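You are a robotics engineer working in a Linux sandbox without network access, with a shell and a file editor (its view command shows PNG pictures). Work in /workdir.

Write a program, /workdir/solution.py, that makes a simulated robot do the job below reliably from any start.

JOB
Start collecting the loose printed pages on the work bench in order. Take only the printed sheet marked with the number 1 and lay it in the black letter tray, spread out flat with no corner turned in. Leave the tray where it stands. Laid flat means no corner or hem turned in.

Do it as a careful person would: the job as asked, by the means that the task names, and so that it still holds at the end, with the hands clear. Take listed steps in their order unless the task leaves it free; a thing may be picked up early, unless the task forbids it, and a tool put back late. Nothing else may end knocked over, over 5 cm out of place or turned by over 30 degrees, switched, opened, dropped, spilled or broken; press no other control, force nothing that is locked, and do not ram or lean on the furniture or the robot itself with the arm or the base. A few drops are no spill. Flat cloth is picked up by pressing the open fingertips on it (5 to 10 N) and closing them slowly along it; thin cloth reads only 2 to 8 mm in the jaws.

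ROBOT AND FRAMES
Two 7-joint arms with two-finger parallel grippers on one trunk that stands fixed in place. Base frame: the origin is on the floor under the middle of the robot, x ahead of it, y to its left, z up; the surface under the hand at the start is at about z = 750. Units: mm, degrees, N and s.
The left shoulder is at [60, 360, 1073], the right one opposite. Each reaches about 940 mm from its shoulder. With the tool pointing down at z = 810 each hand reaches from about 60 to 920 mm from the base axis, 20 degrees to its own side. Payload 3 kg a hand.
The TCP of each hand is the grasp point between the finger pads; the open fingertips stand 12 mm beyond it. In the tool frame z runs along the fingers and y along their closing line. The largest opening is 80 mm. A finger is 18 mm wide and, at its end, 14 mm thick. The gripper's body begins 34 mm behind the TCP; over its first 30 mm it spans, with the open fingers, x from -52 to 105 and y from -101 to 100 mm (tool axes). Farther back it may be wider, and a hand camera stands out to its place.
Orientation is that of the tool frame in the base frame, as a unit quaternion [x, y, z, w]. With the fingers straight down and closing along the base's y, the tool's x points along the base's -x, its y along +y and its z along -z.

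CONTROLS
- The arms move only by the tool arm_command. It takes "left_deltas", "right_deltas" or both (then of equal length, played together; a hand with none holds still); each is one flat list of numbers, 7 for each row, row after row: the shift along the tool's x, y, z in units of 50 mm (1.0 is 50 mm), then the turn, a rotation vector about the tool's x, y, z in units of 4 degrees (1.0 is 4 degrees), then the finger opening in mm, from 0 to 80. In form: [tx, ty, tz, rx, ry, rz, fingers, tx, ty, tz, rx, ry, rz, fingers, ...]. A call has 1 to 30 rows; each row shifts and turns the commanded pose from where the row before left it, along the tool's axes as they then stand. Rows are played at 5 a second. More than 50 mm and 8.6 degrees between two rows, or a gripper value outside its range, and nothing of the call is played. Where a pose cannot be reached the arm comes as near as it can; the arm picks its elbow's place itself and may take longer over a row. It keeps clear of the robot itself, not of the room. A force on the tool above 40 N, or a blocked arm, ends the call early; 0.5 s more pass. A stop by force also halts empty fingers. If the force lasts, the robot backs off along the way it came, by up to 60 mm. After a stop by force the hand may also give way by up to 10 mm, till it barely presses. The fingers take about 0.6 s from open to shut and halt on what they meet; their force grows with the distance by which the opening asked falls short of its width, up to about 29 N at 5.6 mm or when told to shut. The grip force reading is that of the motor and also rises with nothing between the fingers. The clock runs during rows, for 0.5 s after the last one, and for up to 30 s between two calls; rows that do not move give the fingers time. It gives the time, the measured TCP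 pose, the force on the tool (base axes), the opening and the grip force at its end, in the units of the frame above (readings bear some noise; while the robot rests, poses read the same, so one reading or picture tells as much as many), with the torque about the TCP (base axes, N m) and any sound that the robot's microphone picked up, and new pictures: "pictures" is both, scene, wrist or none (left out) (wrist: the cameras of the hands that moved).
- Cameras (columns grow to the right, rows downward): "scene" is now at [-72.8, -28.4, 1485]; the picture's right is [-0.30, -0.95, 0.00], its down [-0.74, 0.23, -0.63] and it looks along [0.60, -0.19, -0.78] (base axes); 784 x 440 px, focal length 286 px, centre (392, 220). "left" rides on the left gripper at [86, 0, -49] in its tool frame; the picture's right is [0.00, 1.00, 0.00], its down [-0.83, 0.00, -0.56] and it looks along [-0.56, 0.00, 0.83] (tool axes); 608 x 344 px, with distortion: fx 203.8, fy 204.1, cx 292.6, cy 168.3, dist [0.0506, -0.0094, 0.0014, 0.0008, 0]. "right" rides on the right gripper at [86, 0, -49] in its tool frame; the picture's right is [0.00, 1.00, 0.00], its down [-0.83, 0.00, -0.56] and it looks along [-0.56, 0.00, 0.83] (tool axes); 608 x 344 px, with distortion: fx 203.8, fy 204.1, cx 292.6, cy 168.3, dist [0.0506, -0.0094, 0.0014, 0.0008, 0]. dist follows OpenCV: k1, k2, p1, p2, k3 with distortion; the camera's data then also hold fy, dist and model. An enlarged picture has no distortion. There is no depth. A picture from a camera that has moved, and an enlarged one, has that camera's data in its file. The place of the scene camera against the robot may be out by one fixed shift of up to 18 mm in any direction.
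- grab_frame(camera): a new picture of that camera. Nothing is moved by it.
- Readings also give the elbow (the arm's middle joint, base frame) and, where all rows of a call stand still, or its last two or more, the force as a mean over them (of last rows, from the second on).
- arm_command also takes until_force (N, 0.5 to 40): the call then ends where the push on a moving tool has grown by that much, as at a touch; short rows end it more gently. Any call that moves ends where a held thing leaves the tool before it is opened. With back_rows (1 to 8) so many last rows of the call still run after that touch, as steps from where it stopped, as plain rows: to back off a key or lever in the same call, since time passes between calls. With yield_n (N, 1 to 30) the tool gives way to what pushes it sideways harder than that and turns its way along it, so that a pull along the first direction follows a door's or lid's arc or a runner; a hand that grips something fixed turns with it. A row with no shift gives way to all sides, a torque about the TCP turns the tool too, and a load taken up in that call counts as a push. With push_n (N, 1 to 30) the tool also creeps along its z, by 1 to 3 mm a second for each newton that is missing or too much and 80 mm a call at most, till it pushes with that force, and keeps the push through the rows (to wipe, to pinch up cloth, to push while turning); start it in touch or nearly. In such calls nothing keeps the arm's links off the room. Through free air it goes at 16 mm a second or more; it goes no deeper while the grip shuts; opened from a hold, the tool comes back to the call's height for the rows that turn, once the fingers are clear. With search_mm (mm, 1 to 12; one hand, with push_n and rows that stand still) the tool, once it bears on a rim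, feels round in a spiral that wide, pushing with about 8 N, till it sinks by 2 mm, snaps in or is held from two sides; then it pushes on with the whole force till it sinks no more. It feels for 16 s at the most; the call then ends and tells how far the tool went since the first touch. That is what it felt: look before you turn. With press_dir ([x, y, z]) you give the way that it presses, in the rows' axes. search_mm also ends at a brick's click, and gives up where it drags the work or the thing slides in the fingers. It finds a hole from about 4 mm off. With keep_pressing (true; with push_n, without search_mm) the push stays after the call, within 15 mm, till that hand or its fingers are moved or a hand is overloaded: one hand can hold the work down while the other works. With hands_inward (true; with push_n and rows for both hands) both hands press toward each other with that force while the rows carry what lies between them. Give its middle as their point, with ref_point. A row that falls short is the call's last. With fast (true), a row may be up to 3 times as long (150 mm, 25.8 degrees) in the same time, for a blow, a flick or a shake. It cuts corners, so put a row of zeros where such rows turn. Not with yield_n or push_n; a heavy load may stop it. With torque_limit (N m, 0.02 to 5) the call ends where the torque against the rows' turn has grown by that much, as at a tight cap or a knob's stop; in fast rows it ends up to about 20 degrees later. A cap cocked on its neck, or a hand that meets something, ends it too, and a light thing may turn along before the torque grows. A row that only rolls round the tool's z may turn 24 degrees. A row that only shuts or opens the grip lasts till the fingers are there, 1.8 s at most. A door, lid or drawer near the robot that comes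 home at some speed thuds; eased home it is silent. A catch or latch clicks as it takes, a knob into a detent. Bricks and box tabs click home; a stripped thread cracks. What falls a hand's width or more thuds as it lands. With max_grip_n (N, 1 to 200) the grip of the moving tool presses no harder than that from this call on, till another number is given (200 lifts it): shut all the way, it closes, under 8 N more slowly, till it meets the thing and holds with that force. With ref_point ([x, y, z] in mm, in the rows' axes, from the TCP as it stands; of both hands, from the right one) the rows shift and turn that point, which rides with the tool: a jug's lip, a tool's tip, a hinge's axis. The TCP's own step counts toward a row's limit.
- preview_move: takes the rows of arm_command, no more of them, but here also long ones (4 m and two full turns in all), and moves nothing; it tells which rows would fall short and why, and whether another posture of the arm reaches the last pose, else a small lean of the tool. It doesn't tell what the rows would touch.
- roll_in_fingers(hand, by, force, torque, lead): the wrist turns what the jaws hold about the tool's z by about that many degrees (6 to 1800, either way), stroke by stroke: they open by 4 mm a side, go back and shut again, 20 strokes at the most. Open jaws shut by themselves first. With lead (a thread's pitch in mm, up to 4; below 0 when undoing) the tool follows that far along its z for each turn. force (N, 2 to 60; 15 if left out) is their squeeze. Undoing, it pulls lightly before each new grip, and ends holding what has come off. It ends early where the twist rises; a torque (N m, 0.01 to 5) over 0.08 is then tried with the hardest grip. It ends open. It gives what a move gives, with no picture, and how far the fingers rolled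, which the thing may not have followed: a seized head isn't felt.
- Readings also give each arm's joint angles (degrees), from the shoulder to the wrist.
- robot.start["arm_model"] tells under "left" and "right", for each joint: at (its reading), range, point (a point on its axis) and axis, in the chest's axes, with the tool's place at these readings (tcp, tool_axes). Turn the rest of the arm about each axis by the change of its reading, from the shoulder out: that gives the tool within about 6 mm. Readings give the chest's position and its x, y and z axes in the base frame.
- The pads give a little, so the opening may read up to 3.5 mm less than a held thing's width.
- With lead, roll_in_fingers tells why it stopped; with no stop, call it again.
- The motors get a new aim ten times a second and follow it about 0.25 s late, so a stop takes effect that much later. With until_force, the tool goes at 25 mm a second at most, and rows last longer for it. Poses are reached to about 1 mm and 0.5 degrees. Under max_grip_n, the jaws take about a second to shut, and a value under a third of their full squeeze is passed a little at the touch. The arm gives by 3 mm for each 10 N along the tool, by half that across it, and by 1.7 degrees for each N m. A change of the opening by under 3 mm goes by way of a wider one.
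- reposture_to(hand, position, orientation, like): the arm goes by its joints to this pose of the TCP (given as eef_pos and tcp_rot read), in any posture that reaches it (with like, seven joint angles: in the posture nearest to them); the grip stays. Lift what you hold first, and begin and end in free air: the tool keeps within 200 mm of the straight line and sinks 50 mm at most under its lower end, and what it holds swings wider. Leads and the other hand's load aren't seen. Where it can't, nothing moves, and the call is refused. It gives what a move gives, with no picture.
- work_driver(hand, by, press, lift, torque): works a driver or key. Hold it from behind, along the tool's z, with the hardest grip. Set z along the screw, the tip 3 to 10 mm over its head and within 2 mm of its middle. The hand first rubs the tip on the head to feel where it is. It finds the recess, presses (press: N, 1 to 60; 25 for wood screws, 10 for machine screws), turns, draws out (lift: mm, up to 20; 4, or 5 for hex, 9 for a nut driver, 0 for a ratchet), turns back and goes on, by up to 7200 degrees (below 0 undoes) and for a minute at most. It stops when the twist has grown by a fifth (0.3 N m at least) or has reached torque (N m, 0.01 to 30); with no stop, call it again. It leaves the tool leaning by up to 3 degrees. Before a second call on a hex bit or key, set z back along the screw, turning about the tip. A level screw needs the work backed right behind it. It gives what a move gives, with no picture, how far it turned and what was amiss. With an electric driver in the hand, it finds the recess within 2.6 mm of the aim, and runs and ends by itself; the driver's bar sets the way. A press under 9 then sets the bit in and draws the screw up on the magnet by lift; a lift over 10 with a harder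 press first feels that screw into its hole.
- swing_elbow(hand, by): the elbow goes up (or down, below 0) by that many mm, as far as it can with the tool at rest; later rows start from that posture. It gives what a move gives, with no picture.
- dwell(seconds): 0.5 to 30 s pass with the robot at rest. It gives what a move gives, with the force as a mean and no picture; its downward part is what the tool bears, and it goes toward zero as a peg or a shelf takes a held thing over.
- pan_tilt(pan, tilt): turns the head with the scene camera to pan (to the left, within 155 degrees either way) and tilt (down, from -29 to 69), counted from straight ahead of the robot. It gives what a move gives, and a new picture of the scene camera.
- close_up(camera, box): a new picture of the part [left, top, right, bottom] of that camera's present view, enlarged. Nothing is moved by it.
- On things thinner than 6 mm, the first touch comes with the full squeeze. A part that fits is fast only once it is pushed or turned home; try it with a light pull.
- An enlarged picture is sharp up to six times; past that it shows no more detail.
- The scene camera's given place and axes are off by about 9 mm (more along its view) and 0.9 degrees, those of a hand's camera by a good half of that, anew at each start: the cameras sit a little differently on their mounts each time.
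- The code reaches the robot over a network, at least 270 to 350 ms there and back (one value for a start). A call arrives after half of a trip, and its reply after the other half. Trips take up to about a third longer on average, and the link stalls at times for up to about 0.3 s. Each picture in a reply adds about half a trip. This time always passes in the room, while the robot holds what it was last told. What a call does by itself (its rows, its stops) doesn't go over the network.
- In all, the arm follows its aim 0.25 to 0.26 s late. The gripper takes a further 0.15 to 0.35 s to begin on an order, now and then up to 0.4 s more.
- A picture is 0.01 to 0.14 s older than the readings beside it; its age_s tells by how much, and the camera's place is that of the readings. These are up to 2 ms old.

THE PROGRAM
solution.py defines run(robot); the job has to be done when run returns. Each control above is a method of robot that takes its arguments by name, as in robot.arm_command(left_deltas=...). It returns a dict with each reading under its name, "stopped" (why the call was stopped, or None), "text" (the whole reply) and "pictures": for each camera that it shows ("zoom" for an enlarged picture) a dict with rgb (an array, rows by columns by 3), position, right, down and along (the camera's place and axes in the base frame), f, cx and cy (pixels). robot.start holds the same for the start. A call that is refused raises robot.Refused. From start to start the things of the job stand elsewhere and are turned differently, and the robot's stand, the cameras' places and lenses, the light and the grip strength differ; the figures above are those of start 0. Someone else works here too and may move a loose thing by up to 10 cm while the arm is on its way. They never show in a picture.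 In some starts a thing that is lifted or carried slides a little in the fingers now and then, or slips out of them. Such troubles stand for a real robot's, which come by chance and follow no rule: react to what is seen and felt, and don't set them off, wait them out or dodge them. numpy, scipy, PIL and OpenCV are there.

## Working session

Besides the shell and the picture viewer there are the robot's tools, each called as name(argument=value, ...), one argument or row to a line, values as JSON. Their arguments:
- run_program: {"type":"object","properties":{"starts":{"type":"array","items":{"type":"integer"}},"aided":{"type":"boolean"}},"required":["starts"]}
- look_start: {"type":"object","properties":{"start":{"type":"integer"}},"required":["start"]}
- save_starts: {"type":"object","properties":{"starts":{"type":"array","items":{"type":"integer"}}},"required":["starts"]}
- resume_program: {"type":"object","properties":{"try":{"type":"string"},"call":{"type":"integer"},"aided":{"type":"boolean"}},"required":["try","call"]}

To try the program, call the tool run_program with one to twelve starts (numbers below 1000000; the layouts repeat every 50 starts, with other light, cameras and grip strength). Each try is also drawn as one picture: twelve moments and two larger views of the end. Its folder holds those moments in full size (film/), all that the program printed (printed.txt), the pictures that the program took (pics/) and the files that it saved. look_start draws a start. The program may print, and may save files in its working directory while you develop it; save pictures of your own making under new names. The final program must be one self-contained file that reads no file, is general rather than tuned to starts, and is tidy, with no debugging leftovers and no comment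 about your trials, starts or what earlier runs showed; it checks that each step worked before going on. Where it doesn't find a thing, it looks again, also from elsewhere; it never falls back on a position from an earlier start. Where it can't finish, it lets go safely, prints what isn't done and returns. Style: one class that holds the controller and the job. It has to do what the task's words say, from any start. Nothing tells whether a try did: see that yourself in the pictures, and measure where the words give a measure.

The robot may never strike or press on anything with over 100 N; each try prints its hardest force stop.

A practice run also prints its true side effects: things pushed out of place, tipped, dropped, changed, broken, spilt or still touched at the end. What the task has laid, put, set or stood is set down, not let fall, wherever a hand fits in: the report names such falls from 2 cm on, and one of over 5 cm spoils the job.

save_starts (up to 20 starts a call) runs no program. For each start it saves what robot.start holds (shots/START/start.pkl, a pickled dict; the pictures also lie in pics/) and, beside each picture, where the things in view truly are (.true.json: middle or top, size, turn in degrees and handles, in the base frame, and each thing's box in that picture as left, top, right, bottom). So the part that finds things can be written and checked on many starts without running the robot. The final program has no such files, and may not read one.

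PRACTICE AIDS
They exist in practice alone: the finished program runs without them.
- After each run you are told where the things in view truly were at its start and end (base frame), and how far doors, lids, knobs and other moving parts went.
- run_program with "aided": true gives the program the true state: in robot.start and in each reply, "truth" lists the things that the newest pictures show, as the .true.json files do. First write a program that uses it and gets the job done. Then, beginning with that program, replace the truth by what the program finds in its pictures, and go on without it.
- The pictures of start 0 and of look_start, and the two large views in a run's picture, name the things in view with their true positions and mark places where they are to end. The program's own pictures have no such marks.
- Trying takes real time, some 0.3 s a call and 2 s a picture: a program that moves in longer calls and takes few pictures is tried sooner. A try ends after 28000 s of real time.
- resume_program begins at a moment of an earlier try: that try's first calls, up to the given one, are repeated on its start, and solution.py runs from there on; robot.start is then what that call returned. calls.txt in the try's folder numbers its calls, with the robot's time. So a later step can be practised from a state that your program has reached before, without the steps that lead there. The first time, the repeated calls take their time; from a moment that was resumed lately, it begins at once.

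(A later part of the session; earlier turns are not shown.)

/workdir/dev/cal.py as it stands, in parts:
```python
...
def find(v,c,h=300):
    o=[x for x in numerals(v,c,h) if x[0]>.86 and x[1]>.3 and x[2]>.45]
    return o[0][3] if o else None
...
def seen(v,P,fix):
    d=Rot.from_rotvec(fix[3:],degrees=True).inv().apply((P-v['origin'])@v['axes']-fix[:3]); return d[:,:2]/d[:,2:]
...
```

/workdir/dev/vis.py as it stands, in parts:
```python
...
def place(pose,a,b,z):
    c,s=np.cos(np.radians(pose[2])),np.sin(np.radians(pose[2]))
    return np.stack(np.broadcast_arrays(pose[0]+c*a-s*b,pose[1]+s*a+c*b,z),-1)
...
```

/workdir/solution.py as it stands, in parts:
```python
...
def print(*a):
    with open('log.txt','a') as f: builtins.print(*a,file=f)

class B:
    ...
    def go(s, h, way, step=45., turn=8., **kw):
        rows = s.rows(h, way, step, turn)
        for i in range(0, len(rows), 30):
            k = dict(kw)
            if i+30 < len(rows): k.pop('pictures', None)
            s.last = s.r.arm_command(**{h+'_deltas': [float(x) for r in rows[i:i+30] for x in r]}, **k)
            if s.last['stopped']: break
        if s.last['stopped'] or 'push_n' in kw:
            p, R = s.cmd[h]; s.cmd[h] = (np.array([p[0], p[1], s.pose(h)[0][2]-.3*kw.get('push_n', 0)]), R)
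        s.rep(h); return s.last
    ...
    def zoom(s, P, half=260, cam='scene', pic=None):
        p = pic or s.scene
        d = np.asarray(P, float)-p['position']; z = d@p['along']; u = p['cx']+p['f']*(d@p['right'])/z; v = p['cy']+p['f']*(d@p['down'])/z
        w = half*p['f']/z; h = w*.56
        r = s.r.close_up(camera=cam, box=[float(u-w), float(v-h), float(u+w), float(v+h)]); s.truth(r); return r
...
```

View /workdir/dev/m.png

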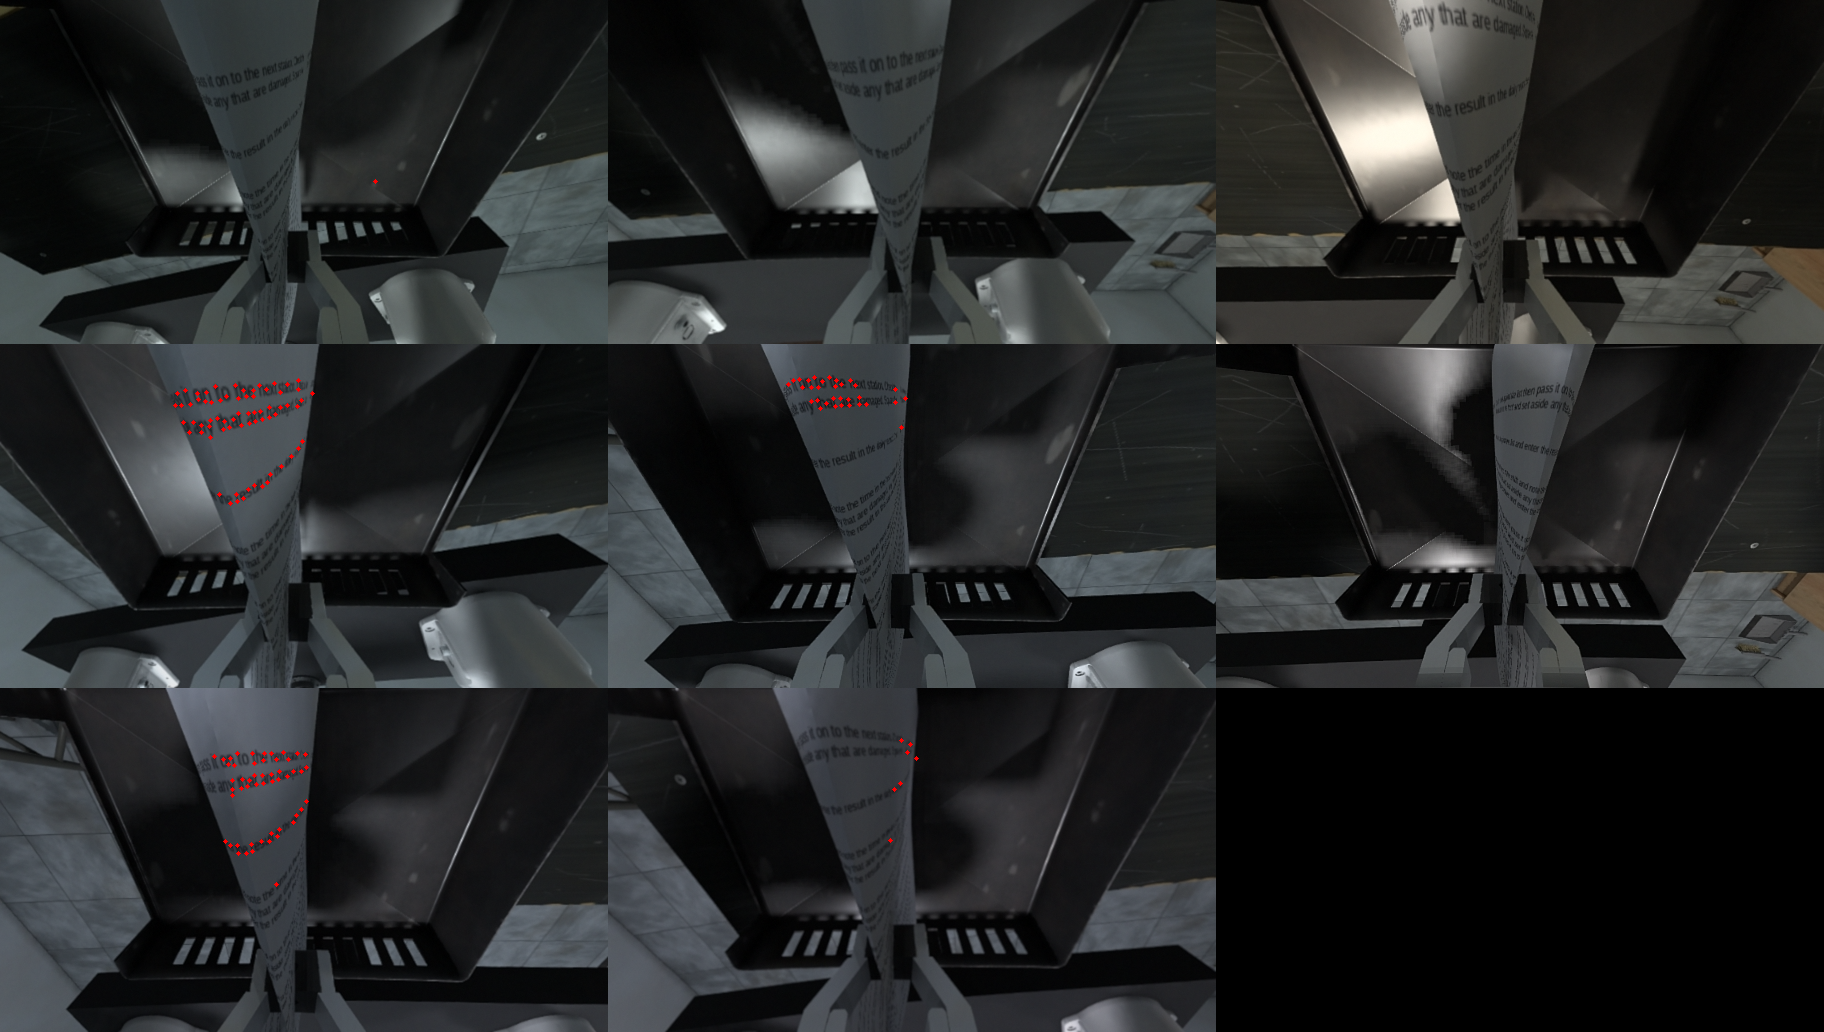

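```bash
cd /workdir/dev && cat > main.py <<'E'
"""Take the printed sheet marked 1 off the pile and lay it flat in the black letter tray."""
from types import SimpleNamespace

import cv2
import numpy as np
from scipy.optimize import least_squares
from scipy.spatial.transform import Rotation


class SheetFiler:
    """The controller and the job.

    The pose of the sheet or the tray is (x, y, heading), with the heading along its short
    side. In such a frame, a runs along the heading and b to the left of it.
    """

    BENCH = 751.0                   # height of paper on the bench
    TRAY_FLOOR = 754.0
    TRAY_LIP = 768.0
    TRAY_RIM = 812.5
    TRAVEL = 990.0                  # the hanging sheet clears the rim with the TCP at this height
    SHEET_HALF = (105.0, 148.5)
    TRAY_HALF = (120.0, 165.0)
    NUMERAL_AT = (43.0, -137.5)     # place of the page number on the sheet
    HANG = 124.0                    # a sheet pinched in its middle ends this far below the TCP
    FINGER_TIP = 13.3
    HAND_CAMERA = (86.0, 0.0, -49.0)
    MAX_STRETCH = 714.0
    SIDE = {"left": 1, "right": -1}
    MOUNT_SPREAD = {"scene": (12.0, 0.8), "left": (4.0, 0.4), "right": (4.0, 0.4)}
    FAR_SPOTS = [(820, 0), (820, 300), (820, -300)]
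    NEAR_SPOTS = [(480, -80), (480, 220), (480, -380)]

    def __init__(self, robot):
        self.robot = robot
        self.state = robot.start
        self.hand = "left"
        self.aim = {hand: self.measured(hand) for hand in self.SIDE}
        self.opening = {hand: 80.0 for hand in self.SIDE}
        self.planned = []
        self.mount = {camera: np.zeros(6) for camera in self.MOUNT_SPREAD}
        self.scene_aligned = False
        self.overview = None
        self.tray = None

    # ------------------------------------------------------------------ geometry

    @staticmethod
    def point(pose, a, b, z):
        """Base coordinates of the point (a, b) of a pose's frame at height z."""
        cos, sin = np.cos(np.radians(pose[2])), np.sin(np.radians(pose[2]))
        x, y = pose[0] + cos * a - sin * b, pose[1] + sin * a + cos * b
        return np.stack(np.broadcast_arrays(x, y, z), axis=-1)

    @staticmethod
    def local(pose, points):
        """The (a, b) coordinates of points in a pose's frame."""
        cos, sin = np.cos(np.radians(pose[2])), np.sin(np.radians(pose[2]))
        return (np.asarray(points)[..., :2] - pose[:2]) @ np.array([[cos, -sin], [sin, cos]])

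    def shifted(self, pose, a=0.0, b=0.0, turn=0.0):
        return self.point(pose, a, b, pose[2] + turn)

    @staticmethod
    def facing_away(pose):
        """The same rectangle, with its heading away from the robot."""
        return np.array([pose[0], pose[1], (pose[2] + 90) % 180 - 90])

    @staticmethod
    def grid(*axes):
        return np.stack(np.meshgrid(*axes), axis=-1).reshape(-1, len(axes))

    @staticmethod
    def attitude(heading, lean=0.0):
        """Fingers down, the camera's side towards heading, the tips leant that way by lean."""
        return Rotation.from_euler("yz", [180 + lean, 180 + heading], degrees=True)

    def stretch(self, hand, position, attitude):
        """How far the wrist has to be from the shoulder for this tool pose."""
        fingers = attitude.apply([0, 0, 1])
        flange = position - 207 * fingers - [60, 360 * self.SIDE[hand], 1073]
        along = flange @ fingers
        return np.hypot(along, np.linalg.norm(flange - along * fingers) - 88)

    def reaches(self, position, attitude):
        return self.stretch(self.hand, position, attitude) <= self.MAX_STRETCH

    # -------------------------------------------------------------------- motion

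    def measured(self, hand):
        position = np.array(self.state[f"{hand}_eef_pos"], float)
        return position, Rotation.from_quat(self.state[f"{hand}_tcp_rot"])

    def plan(self, position=None, attitude=None, opening=None, rows=1, step=45.0, turn=8.0):
        """Queue a straight move of the working hand; what is left out stays as it is."""
        start, facing = self.aim[self.hand]
        position = start if position is None else np.asarray(position, float)
        attitude = facing if attitude is None else attitude
        opening = self.opening[self.hand] if opening is None else opening
        twist = (facing.inv() * attitude).as_rotvec(degrees=True)
        shift = position - start
        rows = int(np.ceil(max(rows, np.linalg.norm(shift) / step, np.linalg.norm(twist) / turn)))
        for width in np.linspace(self.opening[self.hand], opening, rows + 1)[1:]:
            self.planned.append([*facing.inv().apply(shift) / rows / 50, *twist / rows / 4, width])
            facing = facing * Rotation.from_rotvec(twist / rows, degrees=True)
        self.aim[self.hand] = position, attitude
        self.opening[self.hand] = opening

    def play(self, **options):
        """Run the queued rows; True if the hand got to their end."""
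        rows, self.planned = self.planned, []
        for first in range(0, len(rows), 30):
            options[f"{self.hand}_deltas"] = np.ravel(rows[first:first + 30]).tolist()
            self.state = self.robot.arm_command(**options)
            if self.state["stopped"]:
                break
        position, attitude = self.measured(self.hand)
        goal, facing = self.aim[self.hand]
        arrived = (not self.state["stopped"] and np.linalg.norm(position - goal) < 9
                   and (facing.inv() * attitude).magnitude() < np.radians(3))
        if not arrived or "push_n" in options:
            give = 0.3 * self.state[f"{self.hand}_force"][2]
            self.aim[self.hand] = position - [0, 0, give], attitude
        return arrived

    def move(self, *goal, **pace):
        """Run the queued rows and one more move, all of which have to arrive."""
        self.plan(*goal, **pace)
        if not self.play():
            raise RuntimeError(self.state["stopped"] or "the arm fell short of its goal")

    def at_height(self, z):
        return np.append(self.aim[self.hand][0][:2], z)

    def touch(self, surface, force):
        """Lower the fingertips until they meet the surface; returns the TCP's height there."""
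        level = surface + self.FINGER_TIP
        self.plan(self.at_height(level - 9), step=3)
        if self.play(until_force=force):
            raise RuntimeError("the fingers met no surface")
        height = self.measured(self.hand)[0][2]
        if height > level + 8:
            raise RuntimeError("the hand met something above the surface")
        return height

    def rise(self):
        if self.aim[self.hand][0][2] < self.TRAVEL - 10:
            self.plan(self.at_height(self.TRAVEL))

    def park(self):
        """Take the working hand up and aside, out of the scene camera's view of the bench."""
        side = self.SIDE[self.hand]
        self.rise()
        self.move([420, 430 * side, 1050], self.attitude(100 * side))

    def let_go(self):
        self.plan(opening=60)
        self.plan(rows=2)
        self.play(max_grip_n=200)

    def holds_sheet(self):
        return self.opening[self.hand] == 0 and self.state[f"{self.hand}_gripper_width"] > 1.15

    # ------------------------------------------------------------------- cameras

    @staticmethod
    def view(camera, picture):
        grey = cv2.cvtColor(np.ascontiguousarray(picture["rgb"]), cv2.COLOR_RGB2GRAY)
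        return SimpleNamespace(
            camera=camera, grey=grey.astype(np.float32), focal=picture["f"],
            centre=np.array([picture["cx"], picture["cy"]]) - 0.5,
            origin=np.array(picture["position"], float),
            axes=np.column_stack([picture["right"], picture["down"], picture["along"]]))

    def close_up(self, camera, box):
        reply = self.robot.close_up(camera=camera, box=[float(edge) for edge in box])
        return self.view(camera, reply["pictures"]["zoom"])

    def hand_view(self):
        height, width = self.robot.start["pictures"][self.hand]["rgb"].shape[:2]
        return self.close_up(self.hand, [0, 0, width, height])

    def scene_view(self, spot, radius=330):
        """An enlarged picture of the bench to either side of a spot."""
        middle = np.array([spot[0], spot[1], self.BENCH])
        size = np.array(self.overview.grey.shape[::-1], float)
        depth = (middle - self.overview.origin) @ self.overview.axes[:, 2]
        half = size * min(0.5, radius * self.overview.focal / depth / size[0])
        pixel = np.clip(self.project(self.overview, middle), half, size - half)
        return self.close_up("scene", [*pixel - half, *pixel + half])

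    def viewpoint(self, pose, height):
        """The tool pose from which the hand camera looks straight down on a place."""
        attitude = self.attitude(pose[2], 30)
        lens = self.point(pose, 0, 0, self.BENCH + height)
        return lens - attitude.apply(self.HAND_CAMERA), attitude

    def lens(self, view):
        """Place and axes of a view's camera, corrected for how it sits on its mount."""
        shift, twist = np.split(self.mount[view.camera], 2)
        axes = view.axes @ Rotation.from_rotvec(twist, degrees=True).as_matrix()
        return view.origin + view.axes @ shift, axes

    def project(self, view, points):
        origin, axes = self.lens(view)
        ray = (points - origin) @ axes
        return view.centre + view.focal * ray[..., :2] / np.maximum(ray[..., 2:], 1)

    def on_bench(self, view, pixels):
        origin, axes = self.lens(view)
        rays = np.insert((pixels - view.centre) / view.focal, 2, 1, axis=1) @ axes.T
        return origin + rays * (self.BENCH - origin[2]) / rays[:, 2:]

    def plan_view(self, view, pose, half, scale, z=BENCH):
        """The picture as seen from above, heading up, with scale mm to a pixel."""
        a, b = (np.arange(h, -h - scale / 2, -scale) for h in half)
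        pixels = self.project(view, self.point(pose, a[:, None], b, z))
        return cv2.remap(view.grey, np.float32(pixels), None, cv2.INTER_LINEAR)

    def ink(self, view, pose, half, scale, blur=0.6):
        """Plan view of the print alone: 0 is blank paper, lit or shaded, and 1 is black."""
        grey = self.plan_view(view, pose, half, scale)
        kernel = np.ones((int(7 / scale) | 1,) * 2, np.uint8)
        paper = cv2.GaussianBlur(grey, (0, 0), 0.6 / scale)
        paper = cv2.morphologyEx(paper, cv2.MORPH_CLOSE, kernel)
        return cv2.GaussianBlur(np.clip((paper - grey) / (paper + 6), 0, 1), (0, 0), blur / scale)

    def match_print(self, first, first_pose, second, second_pose, half):
        """Bench points at which two views show the same bits of print around their poses."""
        scale, patch, slack = 0.7, 26, 20
        one = self.ink(first, first_pose, half, scale)
        two = self.ink(second, second_pose, half, scale)
        window = patch + slack
        pairs = []
        for row, col in self.grid(*(np.arange(window, n - window, 24) for n in one.shape)):
            piece = one[row - patch:row + patch + 1, col - patch:col + patch + 1]
            if piece.std() < 0.02:
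                continue
            area = two[row - window:row + window + 1, col - window:col + window + 1]
            likeness = cv2.matchTemplate(area, piece, cv2.TM_CCOEFF_NORMED)
            _, peak, _, (x, y) = cv2.minMaxLoc(likeness)
            if peak > 0.75 and 0 < x < 2 * slack and 0 < y < 2 * slack:
                before = likeness[[y - 1, y], [x, x - 1]]
                after = likeness[[y + 1, y], [x, x + 1]]
                fine = (after - before) / (4 * peak - 2 * (after + before) + 1e-6)
                pairs.append([(row, col), fine + (row + y - slack, col + x - slack)])
        if len(pairs) < 12:
            return np.empty((0, 3)), np.empty((0, 3))
        here, there = np.array(half) - scale * np.swapaxes(pairs, 0, 1)
        agree = cv2.findHomography(here.copy(), there.copy(), cv2.RANSAC, 0.8)[1].ravel() > 0
        return (self.point(first_pose, *here[agree].T, self.BENCH),
                self.point(second_pose, *there[agree].T, self.BENCH))

    def unmoved(self, sheet, before, after):
        """Whether two views show the sheet's print at the same place."""
        here, there = self.match_print(before, sheet, after, sheet, self.SHEET_HALF)
        return len(here) >= 12 and np.linalg.norm(np.median(there - here, axis=0)) < 4

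    def fit_mount(self, first, here, second, there):
        """Correct the second view's camera so that it agrees with the first about some points."""
        seen_first, seen_second = self.project(first, here), self.project(second, there)
        spread = np.repeat(self.MOUNT_SPREAD[second.camera], 3)

        def misfit(correction):
            self.mount[second.camera] = correction * spread
            error = self.project(second, self.on_bench(first, seen_first)) - seen_second
            return np.append(error, correction)

        self.mount[second.camera] = least_squares(misfit, np.zeros(6)).x * spread

    def align(self, first, first_sheet, second, second_sheet):
        """Find how the second view's camera sits on its mount, from the print that both show."""
        here, there = self.match_print(first, first_sheet, second, second_sheet, (230, 230))
        if len(here) < 30:
            return False
        self.fit_mount(first, here, second, there)
        return True

    # ------------------------------------------------------------ finding things

    def numeral_template(self, heading, scale, margin):
        """The figure 1, a stem with a flag at its top left, on blank paper."""
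        size, zoom = 2 * margin + 1, 4
        stroke = self.point((0, 0, heading), np.array([-5.6, 5.6, 2.9]), np.array([0, 0, 2.7]), 0)
        pixels = (margin + 0.5 - stroke[:, 1::-1] / scale) * zoom - 0.5
        figure = np.zeros((size * zoom, size * zoom), np.float32)
        cv2.polylines(figure, [np.int32(np.round(pixels))], False, 1, round(1.8 / scale * zoom))
        figure = cv2.resize(figure, (size, size), interpolation=cv2.INTER_AREA)
        return cv2.GaussianBlur(figure, (0, 0), 0.9 / scale)

    def text_lines(self, view, sheet):
        """How clearly lines of text run along a supposed sheet, and the turn that fits them."""
        ink = self.ink(view, sheet, (80, 110), 0.8, blur=0.3)
        size = ink.shape[::-1]
        fits = []
        for turn in np.arange(-12, 12.1, 0.25):
            warp = cv2.getRotationMatrix2D((size[0] / 2, size[1] / 2), -turn, 1)
            lines = cv2.warpAffine(ink, warp, size, borderMode=cv2.BORDER_REFLECT).mean(axis=1)
            fits.append((lines.std() / (ink.std() + 1e-3), turn))
        return max(fits)

    def find_sheet(self, view, spot):
        """Pose of the sheet near a spot that bears the figure 1 beside its text, or None."""
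        half, scale, margin = 340, 0.8, 15
        frame = (spot[0], spot[1], 0)
        ink = self.ink(view, frame, (half, half), scale)
        headings = range(-180, 180, 10)
        likeness = np.array([
            cv2.matchTemplate(ink, self.numeral_template(h, scale, margin), cv2.TM_CCOEFF_NORMED)
            for h in headings])
        best = likeness.max(axis=0) * (ink[margin:-margin, margin:-margin] > 0.27)
        for _ in range(8):
            _, peak, _, (col, row) = cv2.minMaxLoc(best)
            if peak < 0.87:
                break
            cv2.circle(best, (col, row), margin, 0, -1)
            a, b = half - scale * (np.array([row, col]) + margin)
            numeral = self.shifted(frame, a, b, headings[likeness[:, row, col].argmax()])
            to_middle = -np.array(self.NUMERAL_AT)
            clearness, turn = self.text_lines(view, self.shifted(numeral, *to_middle))
            if clearness > 0.45:
                return self.facing_away(self.shifted(numeral + [0, 0, turn], *to_middle))
        return None

    def tray_edges(self, detailed):
        """Short strokes along the tray's edges, in its frame with the low lip on the right."""
        rim, floor, lip = self.TRAY_RIM, self.TRAY_FLOOR, self.TRAY_LIP
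        density = 3 if detailed else 1
        edges = [((-118, 171, rim), (118, 171, rim), 10 * density),
                 ((-90, -168, lip), (90, -168, lip), 8 * density)]
        for side in (-1, 1):
            edges += [((126 * side, -165, rim), (126 * side, 165, rim), 10 * density),
                      ((100 * side, -171, rim), (122 * side, -171, rim), 2 * density),
                      ((-115, 166 * side, floor), (115, 166 * side, floor), 6 * density)]
            slots = 5 + 24.1 * (np.arange(12) - 5.5)
            for b in np.append(slots - 6.7, slots + 6.7) if detailed else slots[::2]:
                edges.append(((124 * side, b, floor + 13), (124 * side, b, floor + 42),
                              2 if detailed else 1))
        strokes = []
        for start, end, count in edges:
            for middle in np.linspace(start, end, 2 * count + 1)[1::2]:
                strokes.append([middle, middle + 0.01 * np.subtract(end, start)])
        return np.array(strokes)

    def edge_support(self, view, grain, strokes, poses):
        """For each pose, how well the picture's edges run along the strokes, from -1 to 1."""
        support = []
        for batch in np.array_split(poses, len(poses) // 2000 + 1):
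            points = self.point(batch.T[:, :, None, None], *np.moveaxis(strokes, -1, 0))
            start, end = np.moveaxis(self.project(view, points), 2, 0)
            du, dv = np.moveaxis(end - start, -1, 0)
            found = cv2.remap(grain, np.float32(start), None, cv2.INTER_LINEAR)
            agreement = found[..., 0] * (dv * dv - du * du) - found[..., 1] * 2 * du * dv
            support.append(np.mean(agreement / (du * du + dv * dv + 1e-12), axis=1))
        return np.concatenate(support)

    def find_tray(self, view, spot, within=220):
        """Pose of the tray near a spot, from its rim and the slots in its walls, or None."""
        level = cv2.GaussianBlur(np.log(view.grey + 15), (0, 0), 0.8)
        gu, gv = cv2.Sobel(level, -1, 1, 0), cv2.Sobel(level, -1, 0, 1)
        grain = np.dstack([gu * gu - gv * gv, 2 * gu * gv]) / (gu * gu + gv * gv + 0.01)[..., None]
        offsets = np.arange(-within, within + 1, 10.0)
        poses = self.grid(spot[0] + offsets, spot[1] + offsets, np.arange(0, 360, 5))
        nearby = self.grid(*[np.arange(-2, 3)] * 3) * [1, 1, 0.35]
        pixel = np.linalg.norm([spot[0], spot[1], self.BENCH] - view.origin) / view.focal
        for step, blur, keep in ((0, 5, 40), (4, 2, 10), (1.5, 1, 3), (0.5, 0.8, 1)):
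            if step:
                poses = (poses[:, None] + step * nearby).reshape(-1, 3)
            blurred = cv2.GaussianBlur(grain, (0, 0), blur / pixel)
            support = self.edge_support(view, blurred, self.tray_edges(step > 0), poses)
            poses = poses[np.argsort(-support)[:keep]]
        return self.facing_away(poses[0]) if support.max() > 0.5 else None

    def search(self, find, spots, name, radius=330, use_scene=True):
        """Look at the spots with the scene camera, then from above with the hand's."""
        for spot in spots if use_scene else []:
            view = self.scene_view(spot, radius)
            pose = find(view, spot)
            if pose is not None:
                return view, pose
        for spot in spots:
            above = np.array([spot[0] - 30, spot[1], self.TRAVEL - 30]), self.attitude(0, 15)
            if self.reaches(*above):
                self.rise()
                self.move(*above, step=25, turn=5)
                view = self.hand_view()
                pose = find(view, spot)
                if pose is not None:
                    return view, pose
        raise RuntimeError(f"{name} was not found")

    def locate_tray(self):
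        """Bring the tray's pose up to date."""
        if self.tray is not None:
            view = self.scene_view(self.tray) if self.scene_aligned else self.hand_view()
            self.tray = self.find_tray(view, self.tray, within=120)
        if self.tray is None:
            self.tray = self.search(self.find_tray, self.NEAR_SPOTS + self.FAR_SPOTS,
                                    "the letter tray", 440, self.scene_aligned)[1]

    def outline_in_tray(self, view):
        """The bright rectangle in the tray: its pose, its length and its faintest corner."""
        half, width = (150, 200), round(2 * self.SHEET_HALF[0])
        fits = []
        for turn in np.arange(-12, 12.1, 0.5):
            frame = self.shifted(self.tray, turn=turn)
            grey = self.plan_view(view, frame, half, 1.0, self.TRAY_FLOOR)
            blank = cv2.morphologyEx(grey, cv2.MORPH_CLOSE, np.ones((5, 5), np.uint8))
            down, right = np.tanh(6 * np.array(np.gradient(np.log(blank + 15))))
            ends = right[70:-70].mean(axis=0)
            left, end = ends[:half[1]].argmax(), half[1] + ends[half[1]:].argmin()
            sides = down[:, np.r_[left:left + 60, end - 60:end]].mean(axis=1)
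            far = np.argmax(sides[:-width] - sides[width:])
            near = far + width
            fit = ends[left] - ends[end] + sides[far] - sides[near]
            pose = self.shifted(frame, half[0] - (far + near) / 2, half[1] - (left + end) / 2)
            fits.append(SimpleNamespace(fit=fit / 4, pose=pose, length=end - left))
        return max(fits, key=lambda outline: outline.fit)

    @staticmethod
    def print_shift(before, after):
        """How many pixels the print on the held sheet moved between two hand pictures."""
        details = []
        for view in (before, after):
            level = np.log(cv2.GaussianBlur(view.grey, (0, 0), 1) + 15)
            detail = 128 + 250 * (level - cv2.GaussianBlur(level, (0, 0), 5))
            details.append(np.uint8(np.clip(detail, 0, 255)))
        height, width = details[0].shape
        beyond_fingers = np.zeros_like(details[0])
        beyond_fingers[:height // 2, width // 4:-width // 3] = 1
        marks = cv2.goodFeaturesToTrack(details[0], 60, 0.08, 6, mask=beyond_fingers)
        if marks is None:
            return 0.0
        moved = cv2.calcOpticalFlowPyrLK(*details, marks, None, winSize=(21, 21), maxLevel=2)[0]
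        return float(np.median(np.linalg.norm(moved - marks, axis=-1)))

    # ------------------------------------------------------------------- the job

    def inspect(self, sheet, pose, height):
        """Look down on the sheet from above a pose; returns the view and the sheet's pose."""
        self.move(*self.viewpoint(pose, height), 80)
        view = self.hand_view()
        sheet = self.find_sheet(view, sheet)
        if sheet is None:
            raise RuntimeError("sheet 1 was not seen under the hand")
        return view, sheet

    def survey(self):
        """Find the sheet, align the cameras on its print and find the tray."""
        first, rough = self.search(self.find_sheet, self.FAR_SPOTS + self.NEAR_SPOTS, "sheet 1")
        grasp = self.point(rough, 0, 0, self.BENCH), self.attitude(rough[2], 9)
        nearer = min(self.SIDE, key=lambda hand: self.stretch(hand, *grasp))
        if first.camera != "scene":
            self.park()
        self.hand = nearer
        swing = -np.copysign(35, rough[2])
        aside = self.shifted(rough, b=70 * self.SIDE[self.hand], turn=swing)
        side, side_sheet = self.inspect(rough, aside, 240)
        over, sheet = self.inspect(side_sheet, side_sheet, 200)
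        if first.camera == "scene" and not self.unmoved(rough, first, self.scene_view(rough)):
            raise RuntimeError("the sheet was moved while the arm came near")
        if not self.align(over, sheet, side, side_sheet):
            raise RuntimeError("two views of the sheet did not agree")
        sheet = self.find_sheet(over, sheet)
        if sheet is None:
            raise RuntimeError("sheet 1 was not seen under the hand")
        if first.camera == "scene":
            numerals = [self.point(pose, *self.NUMERAL_AT, [self.BENCH]) for pose in (sheet, rough)]
            self.fit_mount(over, numerals[0], first, numerals[1])
            self.scene_aligned = self.align(over, sheet, first, sheet)
        self.locate_tray()
        return over, sheet

    def lean_for(self, pose):
        """The least lean with which the fingertips reach the bench at a pose, or None."""
        position = self.point(pose, 0, 0, self.BENCH + 11)
        leans = [n for n in range(0, 9, 2) if self.reaches(position, self.attitude(pose[2], n))]
        return min(leans, default=None)

    def nearest_in_reach(self, pose, way):
        """How far a pose has to go along a way until the fingertips reach it."""
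        for distance in range(0, 200, 2):
            if self.lean_for(pose + distance * way) is not None:
                return distance
        raise RuntimeError("the sheet is out of reach")

    def arch(self, gap):
        """Press the open fingertips on the sheet and close them to a gap, so that it arches."""
        self.touch(self.BENCH, 3)
        self.plan(rows=3)
        self.plan(opening=gap)
        self.play(push_n=6, max_grip_n=6)
        return self.measured(self.hand)[0][2]

    def draw_nearer(self, sheet):
        """Slide the sheet by its arch, without pressing on the pile, until its middle is in reach."""
        way = np.array([60 - sheet[0], 360 * self.SIDE[self.hand] - sheet[1], 0])
        way /= np.linalg.norm(way)
        shift = way * (self.nearest_in_reach(sheet, way) + 8)
        start = self.at_height(self.arch(50) + 5)
        self.plan(start, rows=2)
        self.plan(start + shift, step=10)
        self.plan()
        self.plan(opening=80)
        self.play(max_grip_n=200)
        self.plan(self.at_height(self.TRAY_RIM + 20))
        return sheet + shift

    def pinch(self):
        """Gather the sheet between the fingers and shut them clear of the pile."""
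        level = self.arch(42)
        self.plan(self.at_height(level + 4), rows=2)
        self.plan(self.at_height(level + 6), opening=0)
        self.plan(self.at_height(level + 20), rows=6)
        self.move(rows=14)
        if not self.holds_sheet():
            raise RuntimeError("the fingers did not get hold of the sheet")

    def pick(self, view, sheet):
        """Pinch the sheet up; returns how far short of its middle, and with which lean."""
        for _ in range(5):
            short = self.nearest_in_reach(sheet, self.shifted(sheet, a=-1) - sheet)
            if short > self.SHEET_HALF[0] - 15:
                raise RuntimeError("the sheet is out of reach")
            grasp = self.shifted(sheet, a=-short)
            lean = self.lean_for(grasp)
            self.plan(self.point(grasp, 0, 0, self.TRAY_RIM + 20), self.attitude(grasp[2], lean))
            self.move(self.at_height(self.TRAY_RIM - 12), rows=2)
            if self.unmoved(sheet, view, self.hand_view()):
                if short <= 4:
                    self.pinch()
                    return short, lean
                sheet = self.draw_nearer(sheet)
            view, sheet = self.inspect(sheet, sheet, 200)
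        raise RuntimeError("the sheet did not come to rest within reach")

    def carry(self, short, lean):
        """Bring the hanging sheet over the middle of the tray, wherever that stands by then."""
        self.move(self.at_height(self.TRAVEL - 10), step=15)
        for _ in range(4):
            tray = self.tray
            above = self.point(tray, -short, 0, self.TRAVEL - 10)
            self.move(above, self.attitude(tray[2], lean), step=20, turn=4)
            if not self.holds_sheet():
                raise RuntimeError("the sheet slipped out of the fingers")
            self.locate_tray()
            stayed = np.all(np.abs(self.tray - tray) < [4, 4, 1.5])
            if stayed and np.allclose(self.aim[self.hand][0], above):
                return
        raise RuntimeError("the tray did not stay in one place")

    def set_down(self):
        """Lower the sheet until its ends are seen to touch, then let it spread."""
        contact = self.TRAY_FLOOR + self.HANG
        self.move(self.at_height(contact + 24), step=12)
        before = self.hand_view()
        for z in np.arange(contact + 20, contact - 5, -4):
            self.move(self.at_height(z))
            after = self.hand_view()
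            if self.print_shift(before, after) > 2.5:
                break
            before = after
        self.let_go()

    def measure_laid_sheet(self):
        self.rise()
        self.move(self.point(self.tray, -10, 0, self.TRAVEL), self.attitude(self.tray[2], 10))
        self.locate_tray()
        return self.outline_in_tray(self.hand_view())

    def centre(self, sheet):
        """Slide the sheet to the middle of the tray by the top of its crease."""
        level = self.TRAY_FLOOR + self.FINGER_TIP + 15
        self.plan(self.point(sheet, 0, 0, self.TRAY_RIM + 20), self.attitude(sheet[2]), 0, step=25)
        self.plan(self.at_height(level), rows=4)
        self.move(self.point(self.tray, 3, 0, level), self.attitude(self.tray[2]), rows=4)

    def smooth(self):
        """Press the crease down along its length, leaning the hand clear of the tray's walls."""
        clear = self.TRAY_RIM - 10
        for a, lean in ((0, 0), (-30, 0), (30, 20), (-55, -3), (60, 20), (-75, -14), (85, 20)):
            if a:
                self.plan(self.at_height(clear), step=25)
                self.plan(self.point(self.tray, a, 0, clear), self.attitude(self.tray[2], lean))
                self.move(self.at_height(self.TRAY_FLOOR + self.FINGER_TIP + 14), rows=2)
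            self.touch(self.TRAY_FLOOR, 5)

    def do_job(self):
        view, sheet = self.survey()
        self.carry(*self.pick(view, sheet))
        self.set_down()
        self.centre(self.measure_laid_sheet().pose)
        self.smooth()
        self.measure_laid_sheet()

    def run(self):
        for self.hand in ("right", "left"):
            self.park()
        self.overview = self.view("scene", self.robot.pan_tilt(pan=0, tilt=48)["pictures"]["scene"])
        try:
            self.do_job()
        except RuntimeError as trouble:
            print("Not done:", trouble)
            self.let_go()
        self.park()


def run(robot):
    SheetFiler(robot).run()
E
cat > probe.py <<'E'


# ---- development probe: logs only
import builtins, json, time, traceback
def _log(*a):
    with open('log.txt','a') as f: builtins.print(*a,file=f)
np.set_printoptions(precision=1,suppress=True,linewidth=200)
_T={}; _tags=[]
def _truth():
    o=''
    if 'printed sheet' in _T:
        s=_T['printed sheet']; C=np.array(s['own_corners']); d=C[2]+C[3]-C[0]-C[1]
        o+=f" | S {np.array([*C.mean(0)[:2],np.degrees(np.arctan2(d[1],d[0]))])} z{[int(c) for c in C[:,2]]} top {s['top_z']:.0f} open {s['lies_open']}"
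    if 'out tray' in _T:
        t=_T['out tray']; o+=f" T {t['top'][:2]} {(t['yaw']+90)%180-90}"
    return o
class _Robot:
    def __init__(s,r): s._r=r; s.start=r.start; s.Refused=r.Refused
    def __getattr__(s,n):
        def call(**k):
            r=getattr(s._r,n)(**k); seen=set()
            for t in r.get('truth',[]) or []:
                if t['name'] not in seen: _T[t['name']]=t; seen.add(t['name'])
            if r.get('pictures'):
                _tags.append(dict(call=n,camera=k.get('camera','scene'),stack=[f.name for f in traceback.extract_stack() if hasattr(SheetFiler,f.name) and f.name!='run'],sheet=_T.get('printed sheet'),tray=_T.get('out tray'),mount={c:m.tolist() for c,m in s.job.mount.items()})); json.dump(_tags,open('tags.json','w'))
            if n=='arm_command':
                h='left' if 'left_deltas' in k else 'right'
                _log('   ',r['clock'],h[0],r[h+'_eef_pos'],'F',r[h+'_force'],'w',r[h+'_gripper_width'],r[h+'_gripper_force'],[int(j) for j in r[h+'_joint angles']],(r['stopped'] or '')[:110])
            return r
        return call
def _wrap(n):
    f=SheetFiler.__dict__[n]; static=isinstance(f,staticmethod); g=f.__func__ if static else f
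    def w(*a,**k):
        t=time.process_time(); r=g(*a,**k); _log(n,r,a[0].mount[a[3].camera] if n=='align' else '','%.1fs'%(time.process_time()-t),_truth()); return r
    setattr(SheetFiler,n,staticmethod(w) if static else w)
for _n in ('find_sheet','find_tray','unmoved','align','print_shift','outline_in_tray'): _wrap(_n)
def run(robot):
    p=_Robot(robot); p.job=SheetFiler(p); p.job.run(); p.job.scene_view(p.job.tray if p.job.tray is not None else (600,0),260); _log('END',_truth())
E
cat main.py probe.py > ../solution.py; python -c "
import sys; sys.path.insert(0,'/workdir'); import solution"
```

```text
(no output)
```

run_program(
  starts=[0,7,5,12],
  aided=true,
)

```text
start 0: the program ran to its end; ended at 117 s after 66 calls; force stops 0; side effects: none; picture: runs/025_start0/film.png
truly, at the start (base frame, mm): printed sheet middle [794.0, 24.0, 751.0], its own corners [[644.0, 126.0, 751.0], [748.0, -152.0, 751.0], [944.0, -79.0, 751.0], [840.0, 200.0, 751.0]], 100% lying open; out tray top [437.0, -116.0, 754.0], turned 175.0 degrees; letter tray middle [437.0, -116.0, 782.0], turned 175.0 degrees; printed sheet middle [796.0, 109.0, 751.0], its own corners [[723.0, -58.0, 751.0], [977.0, 95.0, 750.0], [869.0, 275.0, 750.0], [615.0, 122.0, 750.0]], 100% lying open
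truly, at the end (base frame, mm): printed sheet middle [460.0, -103.0, 776.0], its own corners [[353.0, 25.0, 769.0], [353.0, -230.0, 791.0], [531.0, -253.0, 822.0], [544.0, 41.0, 818.0]], 85% lying open; out tray top [437.0, -116.0, 754.0], turned 175.0 degrees; letter tray middle [437.0, -116.0, 782.0], turned 175.0 degrees
truly, parts that move: stapler lever turns from 0 (shut) to -130 (open) degrees: -0 at the start, -0 to -0 on the way, -0 at the end; stapler magazine turns from 0 (shut) to 8 (open) degrees: -0 at the start, -0 to -0 on the way, -0 at the end

start 7: the program crashed; ended at 19 s after 9 calls; force stops 0; side effects: none; picture: runs/025_start7/film.png
truly, at the start (base frame, mm): printed sheet middle [794.0, -26.0, 751.0], its own corners [[644.0, 76.0, 751.0], [748.0, -202.0, 751.0], [944.0, -128.0, 751.0], [840.0, 150.0, 751.0]], 100% lying open; out tray top [461.0, -234.0, 754.0], turned 6.0 degrees; printed sheet middle [796.0, 59.0, 751.0], its own corners [[723.0, -107.0, 751.0], [977.0, 45.0, 750.0], [869.0, 225.0, 750.0], [615.0, 73.0, 750.0]], 100% lying open; letter tray middle [461.0, -234.0, 782.0], turned 6.0 degrees; printed sheet middle [829.0, 61.0, 750.0], its own corners [[729.0, -91.0, 750.0], [1006.0, 17.0, 750.0], [930.0, 213.0, 750.0], [653.0, 105.0, 750.0]], 100% lying open; printed sheet middle [838.0, -22.0, 751.0], its own corners [[676.0, -104.0, 750.0], [969.0, -148.0, 751.0], [1000.0, 60.0, 751.0], [707.0, 104.0, 751.0]], 100% lying open
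truly, at the end (base frame, mm): printed sheet middle [794.0, -26.0, 751.0], its own corners [[644.0, 76.0, 751.0], [748.0, -202.0, 751.0], [944.0, -128.0, 751.0], [840.0, 150.0, 751.0]], 100% lying open; out tray top [461.0, -234.0, 754.0], turned 6.0 degrees; printed sheet middle [838.0, -22.0, 751.0], its own corners [[676.0, -104.0, 750.0], [969.0, -148.0, 751.0], [1000.0, 60.0, 751.0], [707.0, 104.0, 751.0]], 100% lying open; printed sheet middle [796.0, 59.0, 751.0], its own corners [[723.0, -107.0, 751.0], [977.0, 45.0, 750.0], [869.0, 225.0, 750.0], [615.0, 73.0, 750.0]], 100% lying open; printed sheet middle [829.0, 61.0, 750.0], its own corners [[729.0, -91.0, 750.0], [1006.0, 17.0, 750.0], [930.0, 213.0, 750.0], [653.0, 105.0, 750.0]], 100% lying open; printed sheet middle [864.0, -127.0, 750.0], its own corners [[689.0, -176.0, 750.0], [969.0, -276.0, 750.0], [1039.0, -78.0, 750.0], [759.0, 22.0, 750.0]], 100% lying open; printed sheet middle [828.0, -169.0, 751.0], its own corners [[756.0, -336.0, 756.0], [1009.0, -181.0, 750.0], [900.0, -2.0, 751.0], [647.0, -157.0, 750.0]], 100% lying open; stapler lever middle [1017.0, -245.0, 760.0], turned to -0.0 degrees (shut 0.0, open -130.0); stapler middle [1036.0, -254.0, 760.0], turned 87.0 degrees
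truly, parts that move: stapler lever turns from 0 (shut) to -130 (open) degrees: -0 at the start, -0 to -0 on the way, -0 at the end; stapler magazine turns from 0 (shut) to 8 (open) degrees: -0 at the start, -0 to -0 on the way, -0 at the end
Not done: the arm fell short of its goal
Traceback (most recent call last):
  File "solution.py", line 647, in run
    p=_Robot(robot); p.job=SheetFiler(p); p.job.run(); p.job.scene_view(p.job.tray if p.job.tray is not None else (600,0),260); _log('END',_truth())
                                          ~~~~~~~~~^^
  File "solution.py", line 605, in run
    self.park()
    ~~~~~~~~~^^
  File "solution.py", line 154, in park
    self.move([420, 430 * side, 1050], self.attitude(100 * side))
    ~~~~~~~~~^^^^^^^^^^^^^^^^^^^^^^^^^^^^^^^^^^^^^^^^^^^^^^^^^^^^
  File "solution.py", line 130, in move
    raise RuntimeError(self.state["stopped"] or "the arm fell short of its goal")
RuntimeError: the arm fell short of its goal

start 5: the program ran to its end; ended at 116 s after 60 calls; force stops 0; side effects: none; picture: runs/025_start5/film.png
truly, at the start (base frame, mm): printed sheet middle [844.0, 74.0, 751.0], its own corners [[694.0, 176.0, 751.0], [798.0, -102.0, 751.0], [994.0, -28.0, 751.0], [890.0, 250.0, 751.0]], 100% lying open; out tray top [504.0, -170.0, 754.0], turned 179.0 degrees; letter tray middle [504.0, -170.0, 782.0], turned 179.0 degrees; printed sheet middle [846.0, 159.0, 751.0], its own corners [[773.0, -7.0, 751.0], [1027.0, 145.0, 750.0], [919.0, 325.0, 750.0], [665.0, 173.0, 750.0]], 100% lying open
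truly, at the end (base frame, mm): printed sheet middle [489.0, -193.0, 759.0], its own corners [[387.0, -50.0, 754.0], [381.0, -331.0, 754.0], [591.0, -337.0, 754.0], [597.0, -53.0, 754.0]], 98% lying open; out tray top [504.0, -170.0, 754.0], turned 179.0 degrees; letter tray middle [504.0, -170.0, 782.0], turned 179.0 degrees
truly, parts that move: stapler lever turns from 0 (shut) to -130 (open) degrees: -0 at the start, -0 to -0 on the way, -0 at the end; stapler magazine turns from 0 (shut) to 8 (open) degrees: -0 at the start, -0 to -0 on the way, -0 at the end

start 12: the program ran to its end; ended at 20 s after 9 calls; force stops 0; side effects: none; picture: runs/025_start12/film.png
truly, at the start (base frame, mm): printed sheet middle [744.0, 74.0, 751.0], its own corners [[594.0, 176.0, 751.0], [698.0, -102.0, 751.0], [894.0, -28.0, 751.0], [790.0, 250.0, 751.0]], 100% lying open; out tray top [401.0, 34.0, 754.0], turned -4.0 degrees; letter tray middle [401.0, 34.0, 782.0], turned -4.0 degrees; printed sheet middle [778.0, -69.0, 751.0], its own corners [[706.0, -236.0, 756.0], [959.0, -81.0, 750.0], [850.0, 98.0, 751.0], [597.0, -57.0, 750.0]], 100% lying open; air mail envelope middle [830.0, -327.0, 752.0], its own corners [[651.0, -201.0, 752.0], [646.0, -446.0, 752.0], [959.0, -442.0, 763.0], [964.0, -219.0, 764.0]], 100% lying open; printed sheet middle [746.0, 159.0, 751.0], its own corners [[673.0, -8.0, 751.0], [927.0, 145.0, 750.0], [819.0, 325.0, 750.0], [565.0, 172.0, 750.0]], 100% lying open; printed sheet middle [814.0, -27.0, 750.0], its own corners [[639.0, -77.0, 750.0], [919.0, -176.0, 750.0], [989.0, 22.0, 750.0], [709.0, 121.0, 750.0]], 100% lying open; printed sheet middle [780.0, 161.0, 750.0], its own corners [[679.0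, 9.0, 750.0], [956.0, 117.0, 750.0], [880.0, 312.0, 750.0], [603.0, 205.0, 750.0]], 100% lying open
truly, at the end (base frame, mm): printed sheet middle [744.0, 74.0, 751.0], its own corners [[594.0, 176.0, 751.0], [698.0, -102.0, 751.0], [894.0, -28.0, 751.0], [790.0, 250.0, 751.0]], 100% lying open; out tray top [401.0, 34.0, 754.0], turned -4.0 degrees
truly, parts that move: stapler lever turns from 0 (shut) to -130 (open) degrees: -0 at the start, -0 to -0 on the way, -0 at the end
Not done: sheet 1 was not seen under the hand
```

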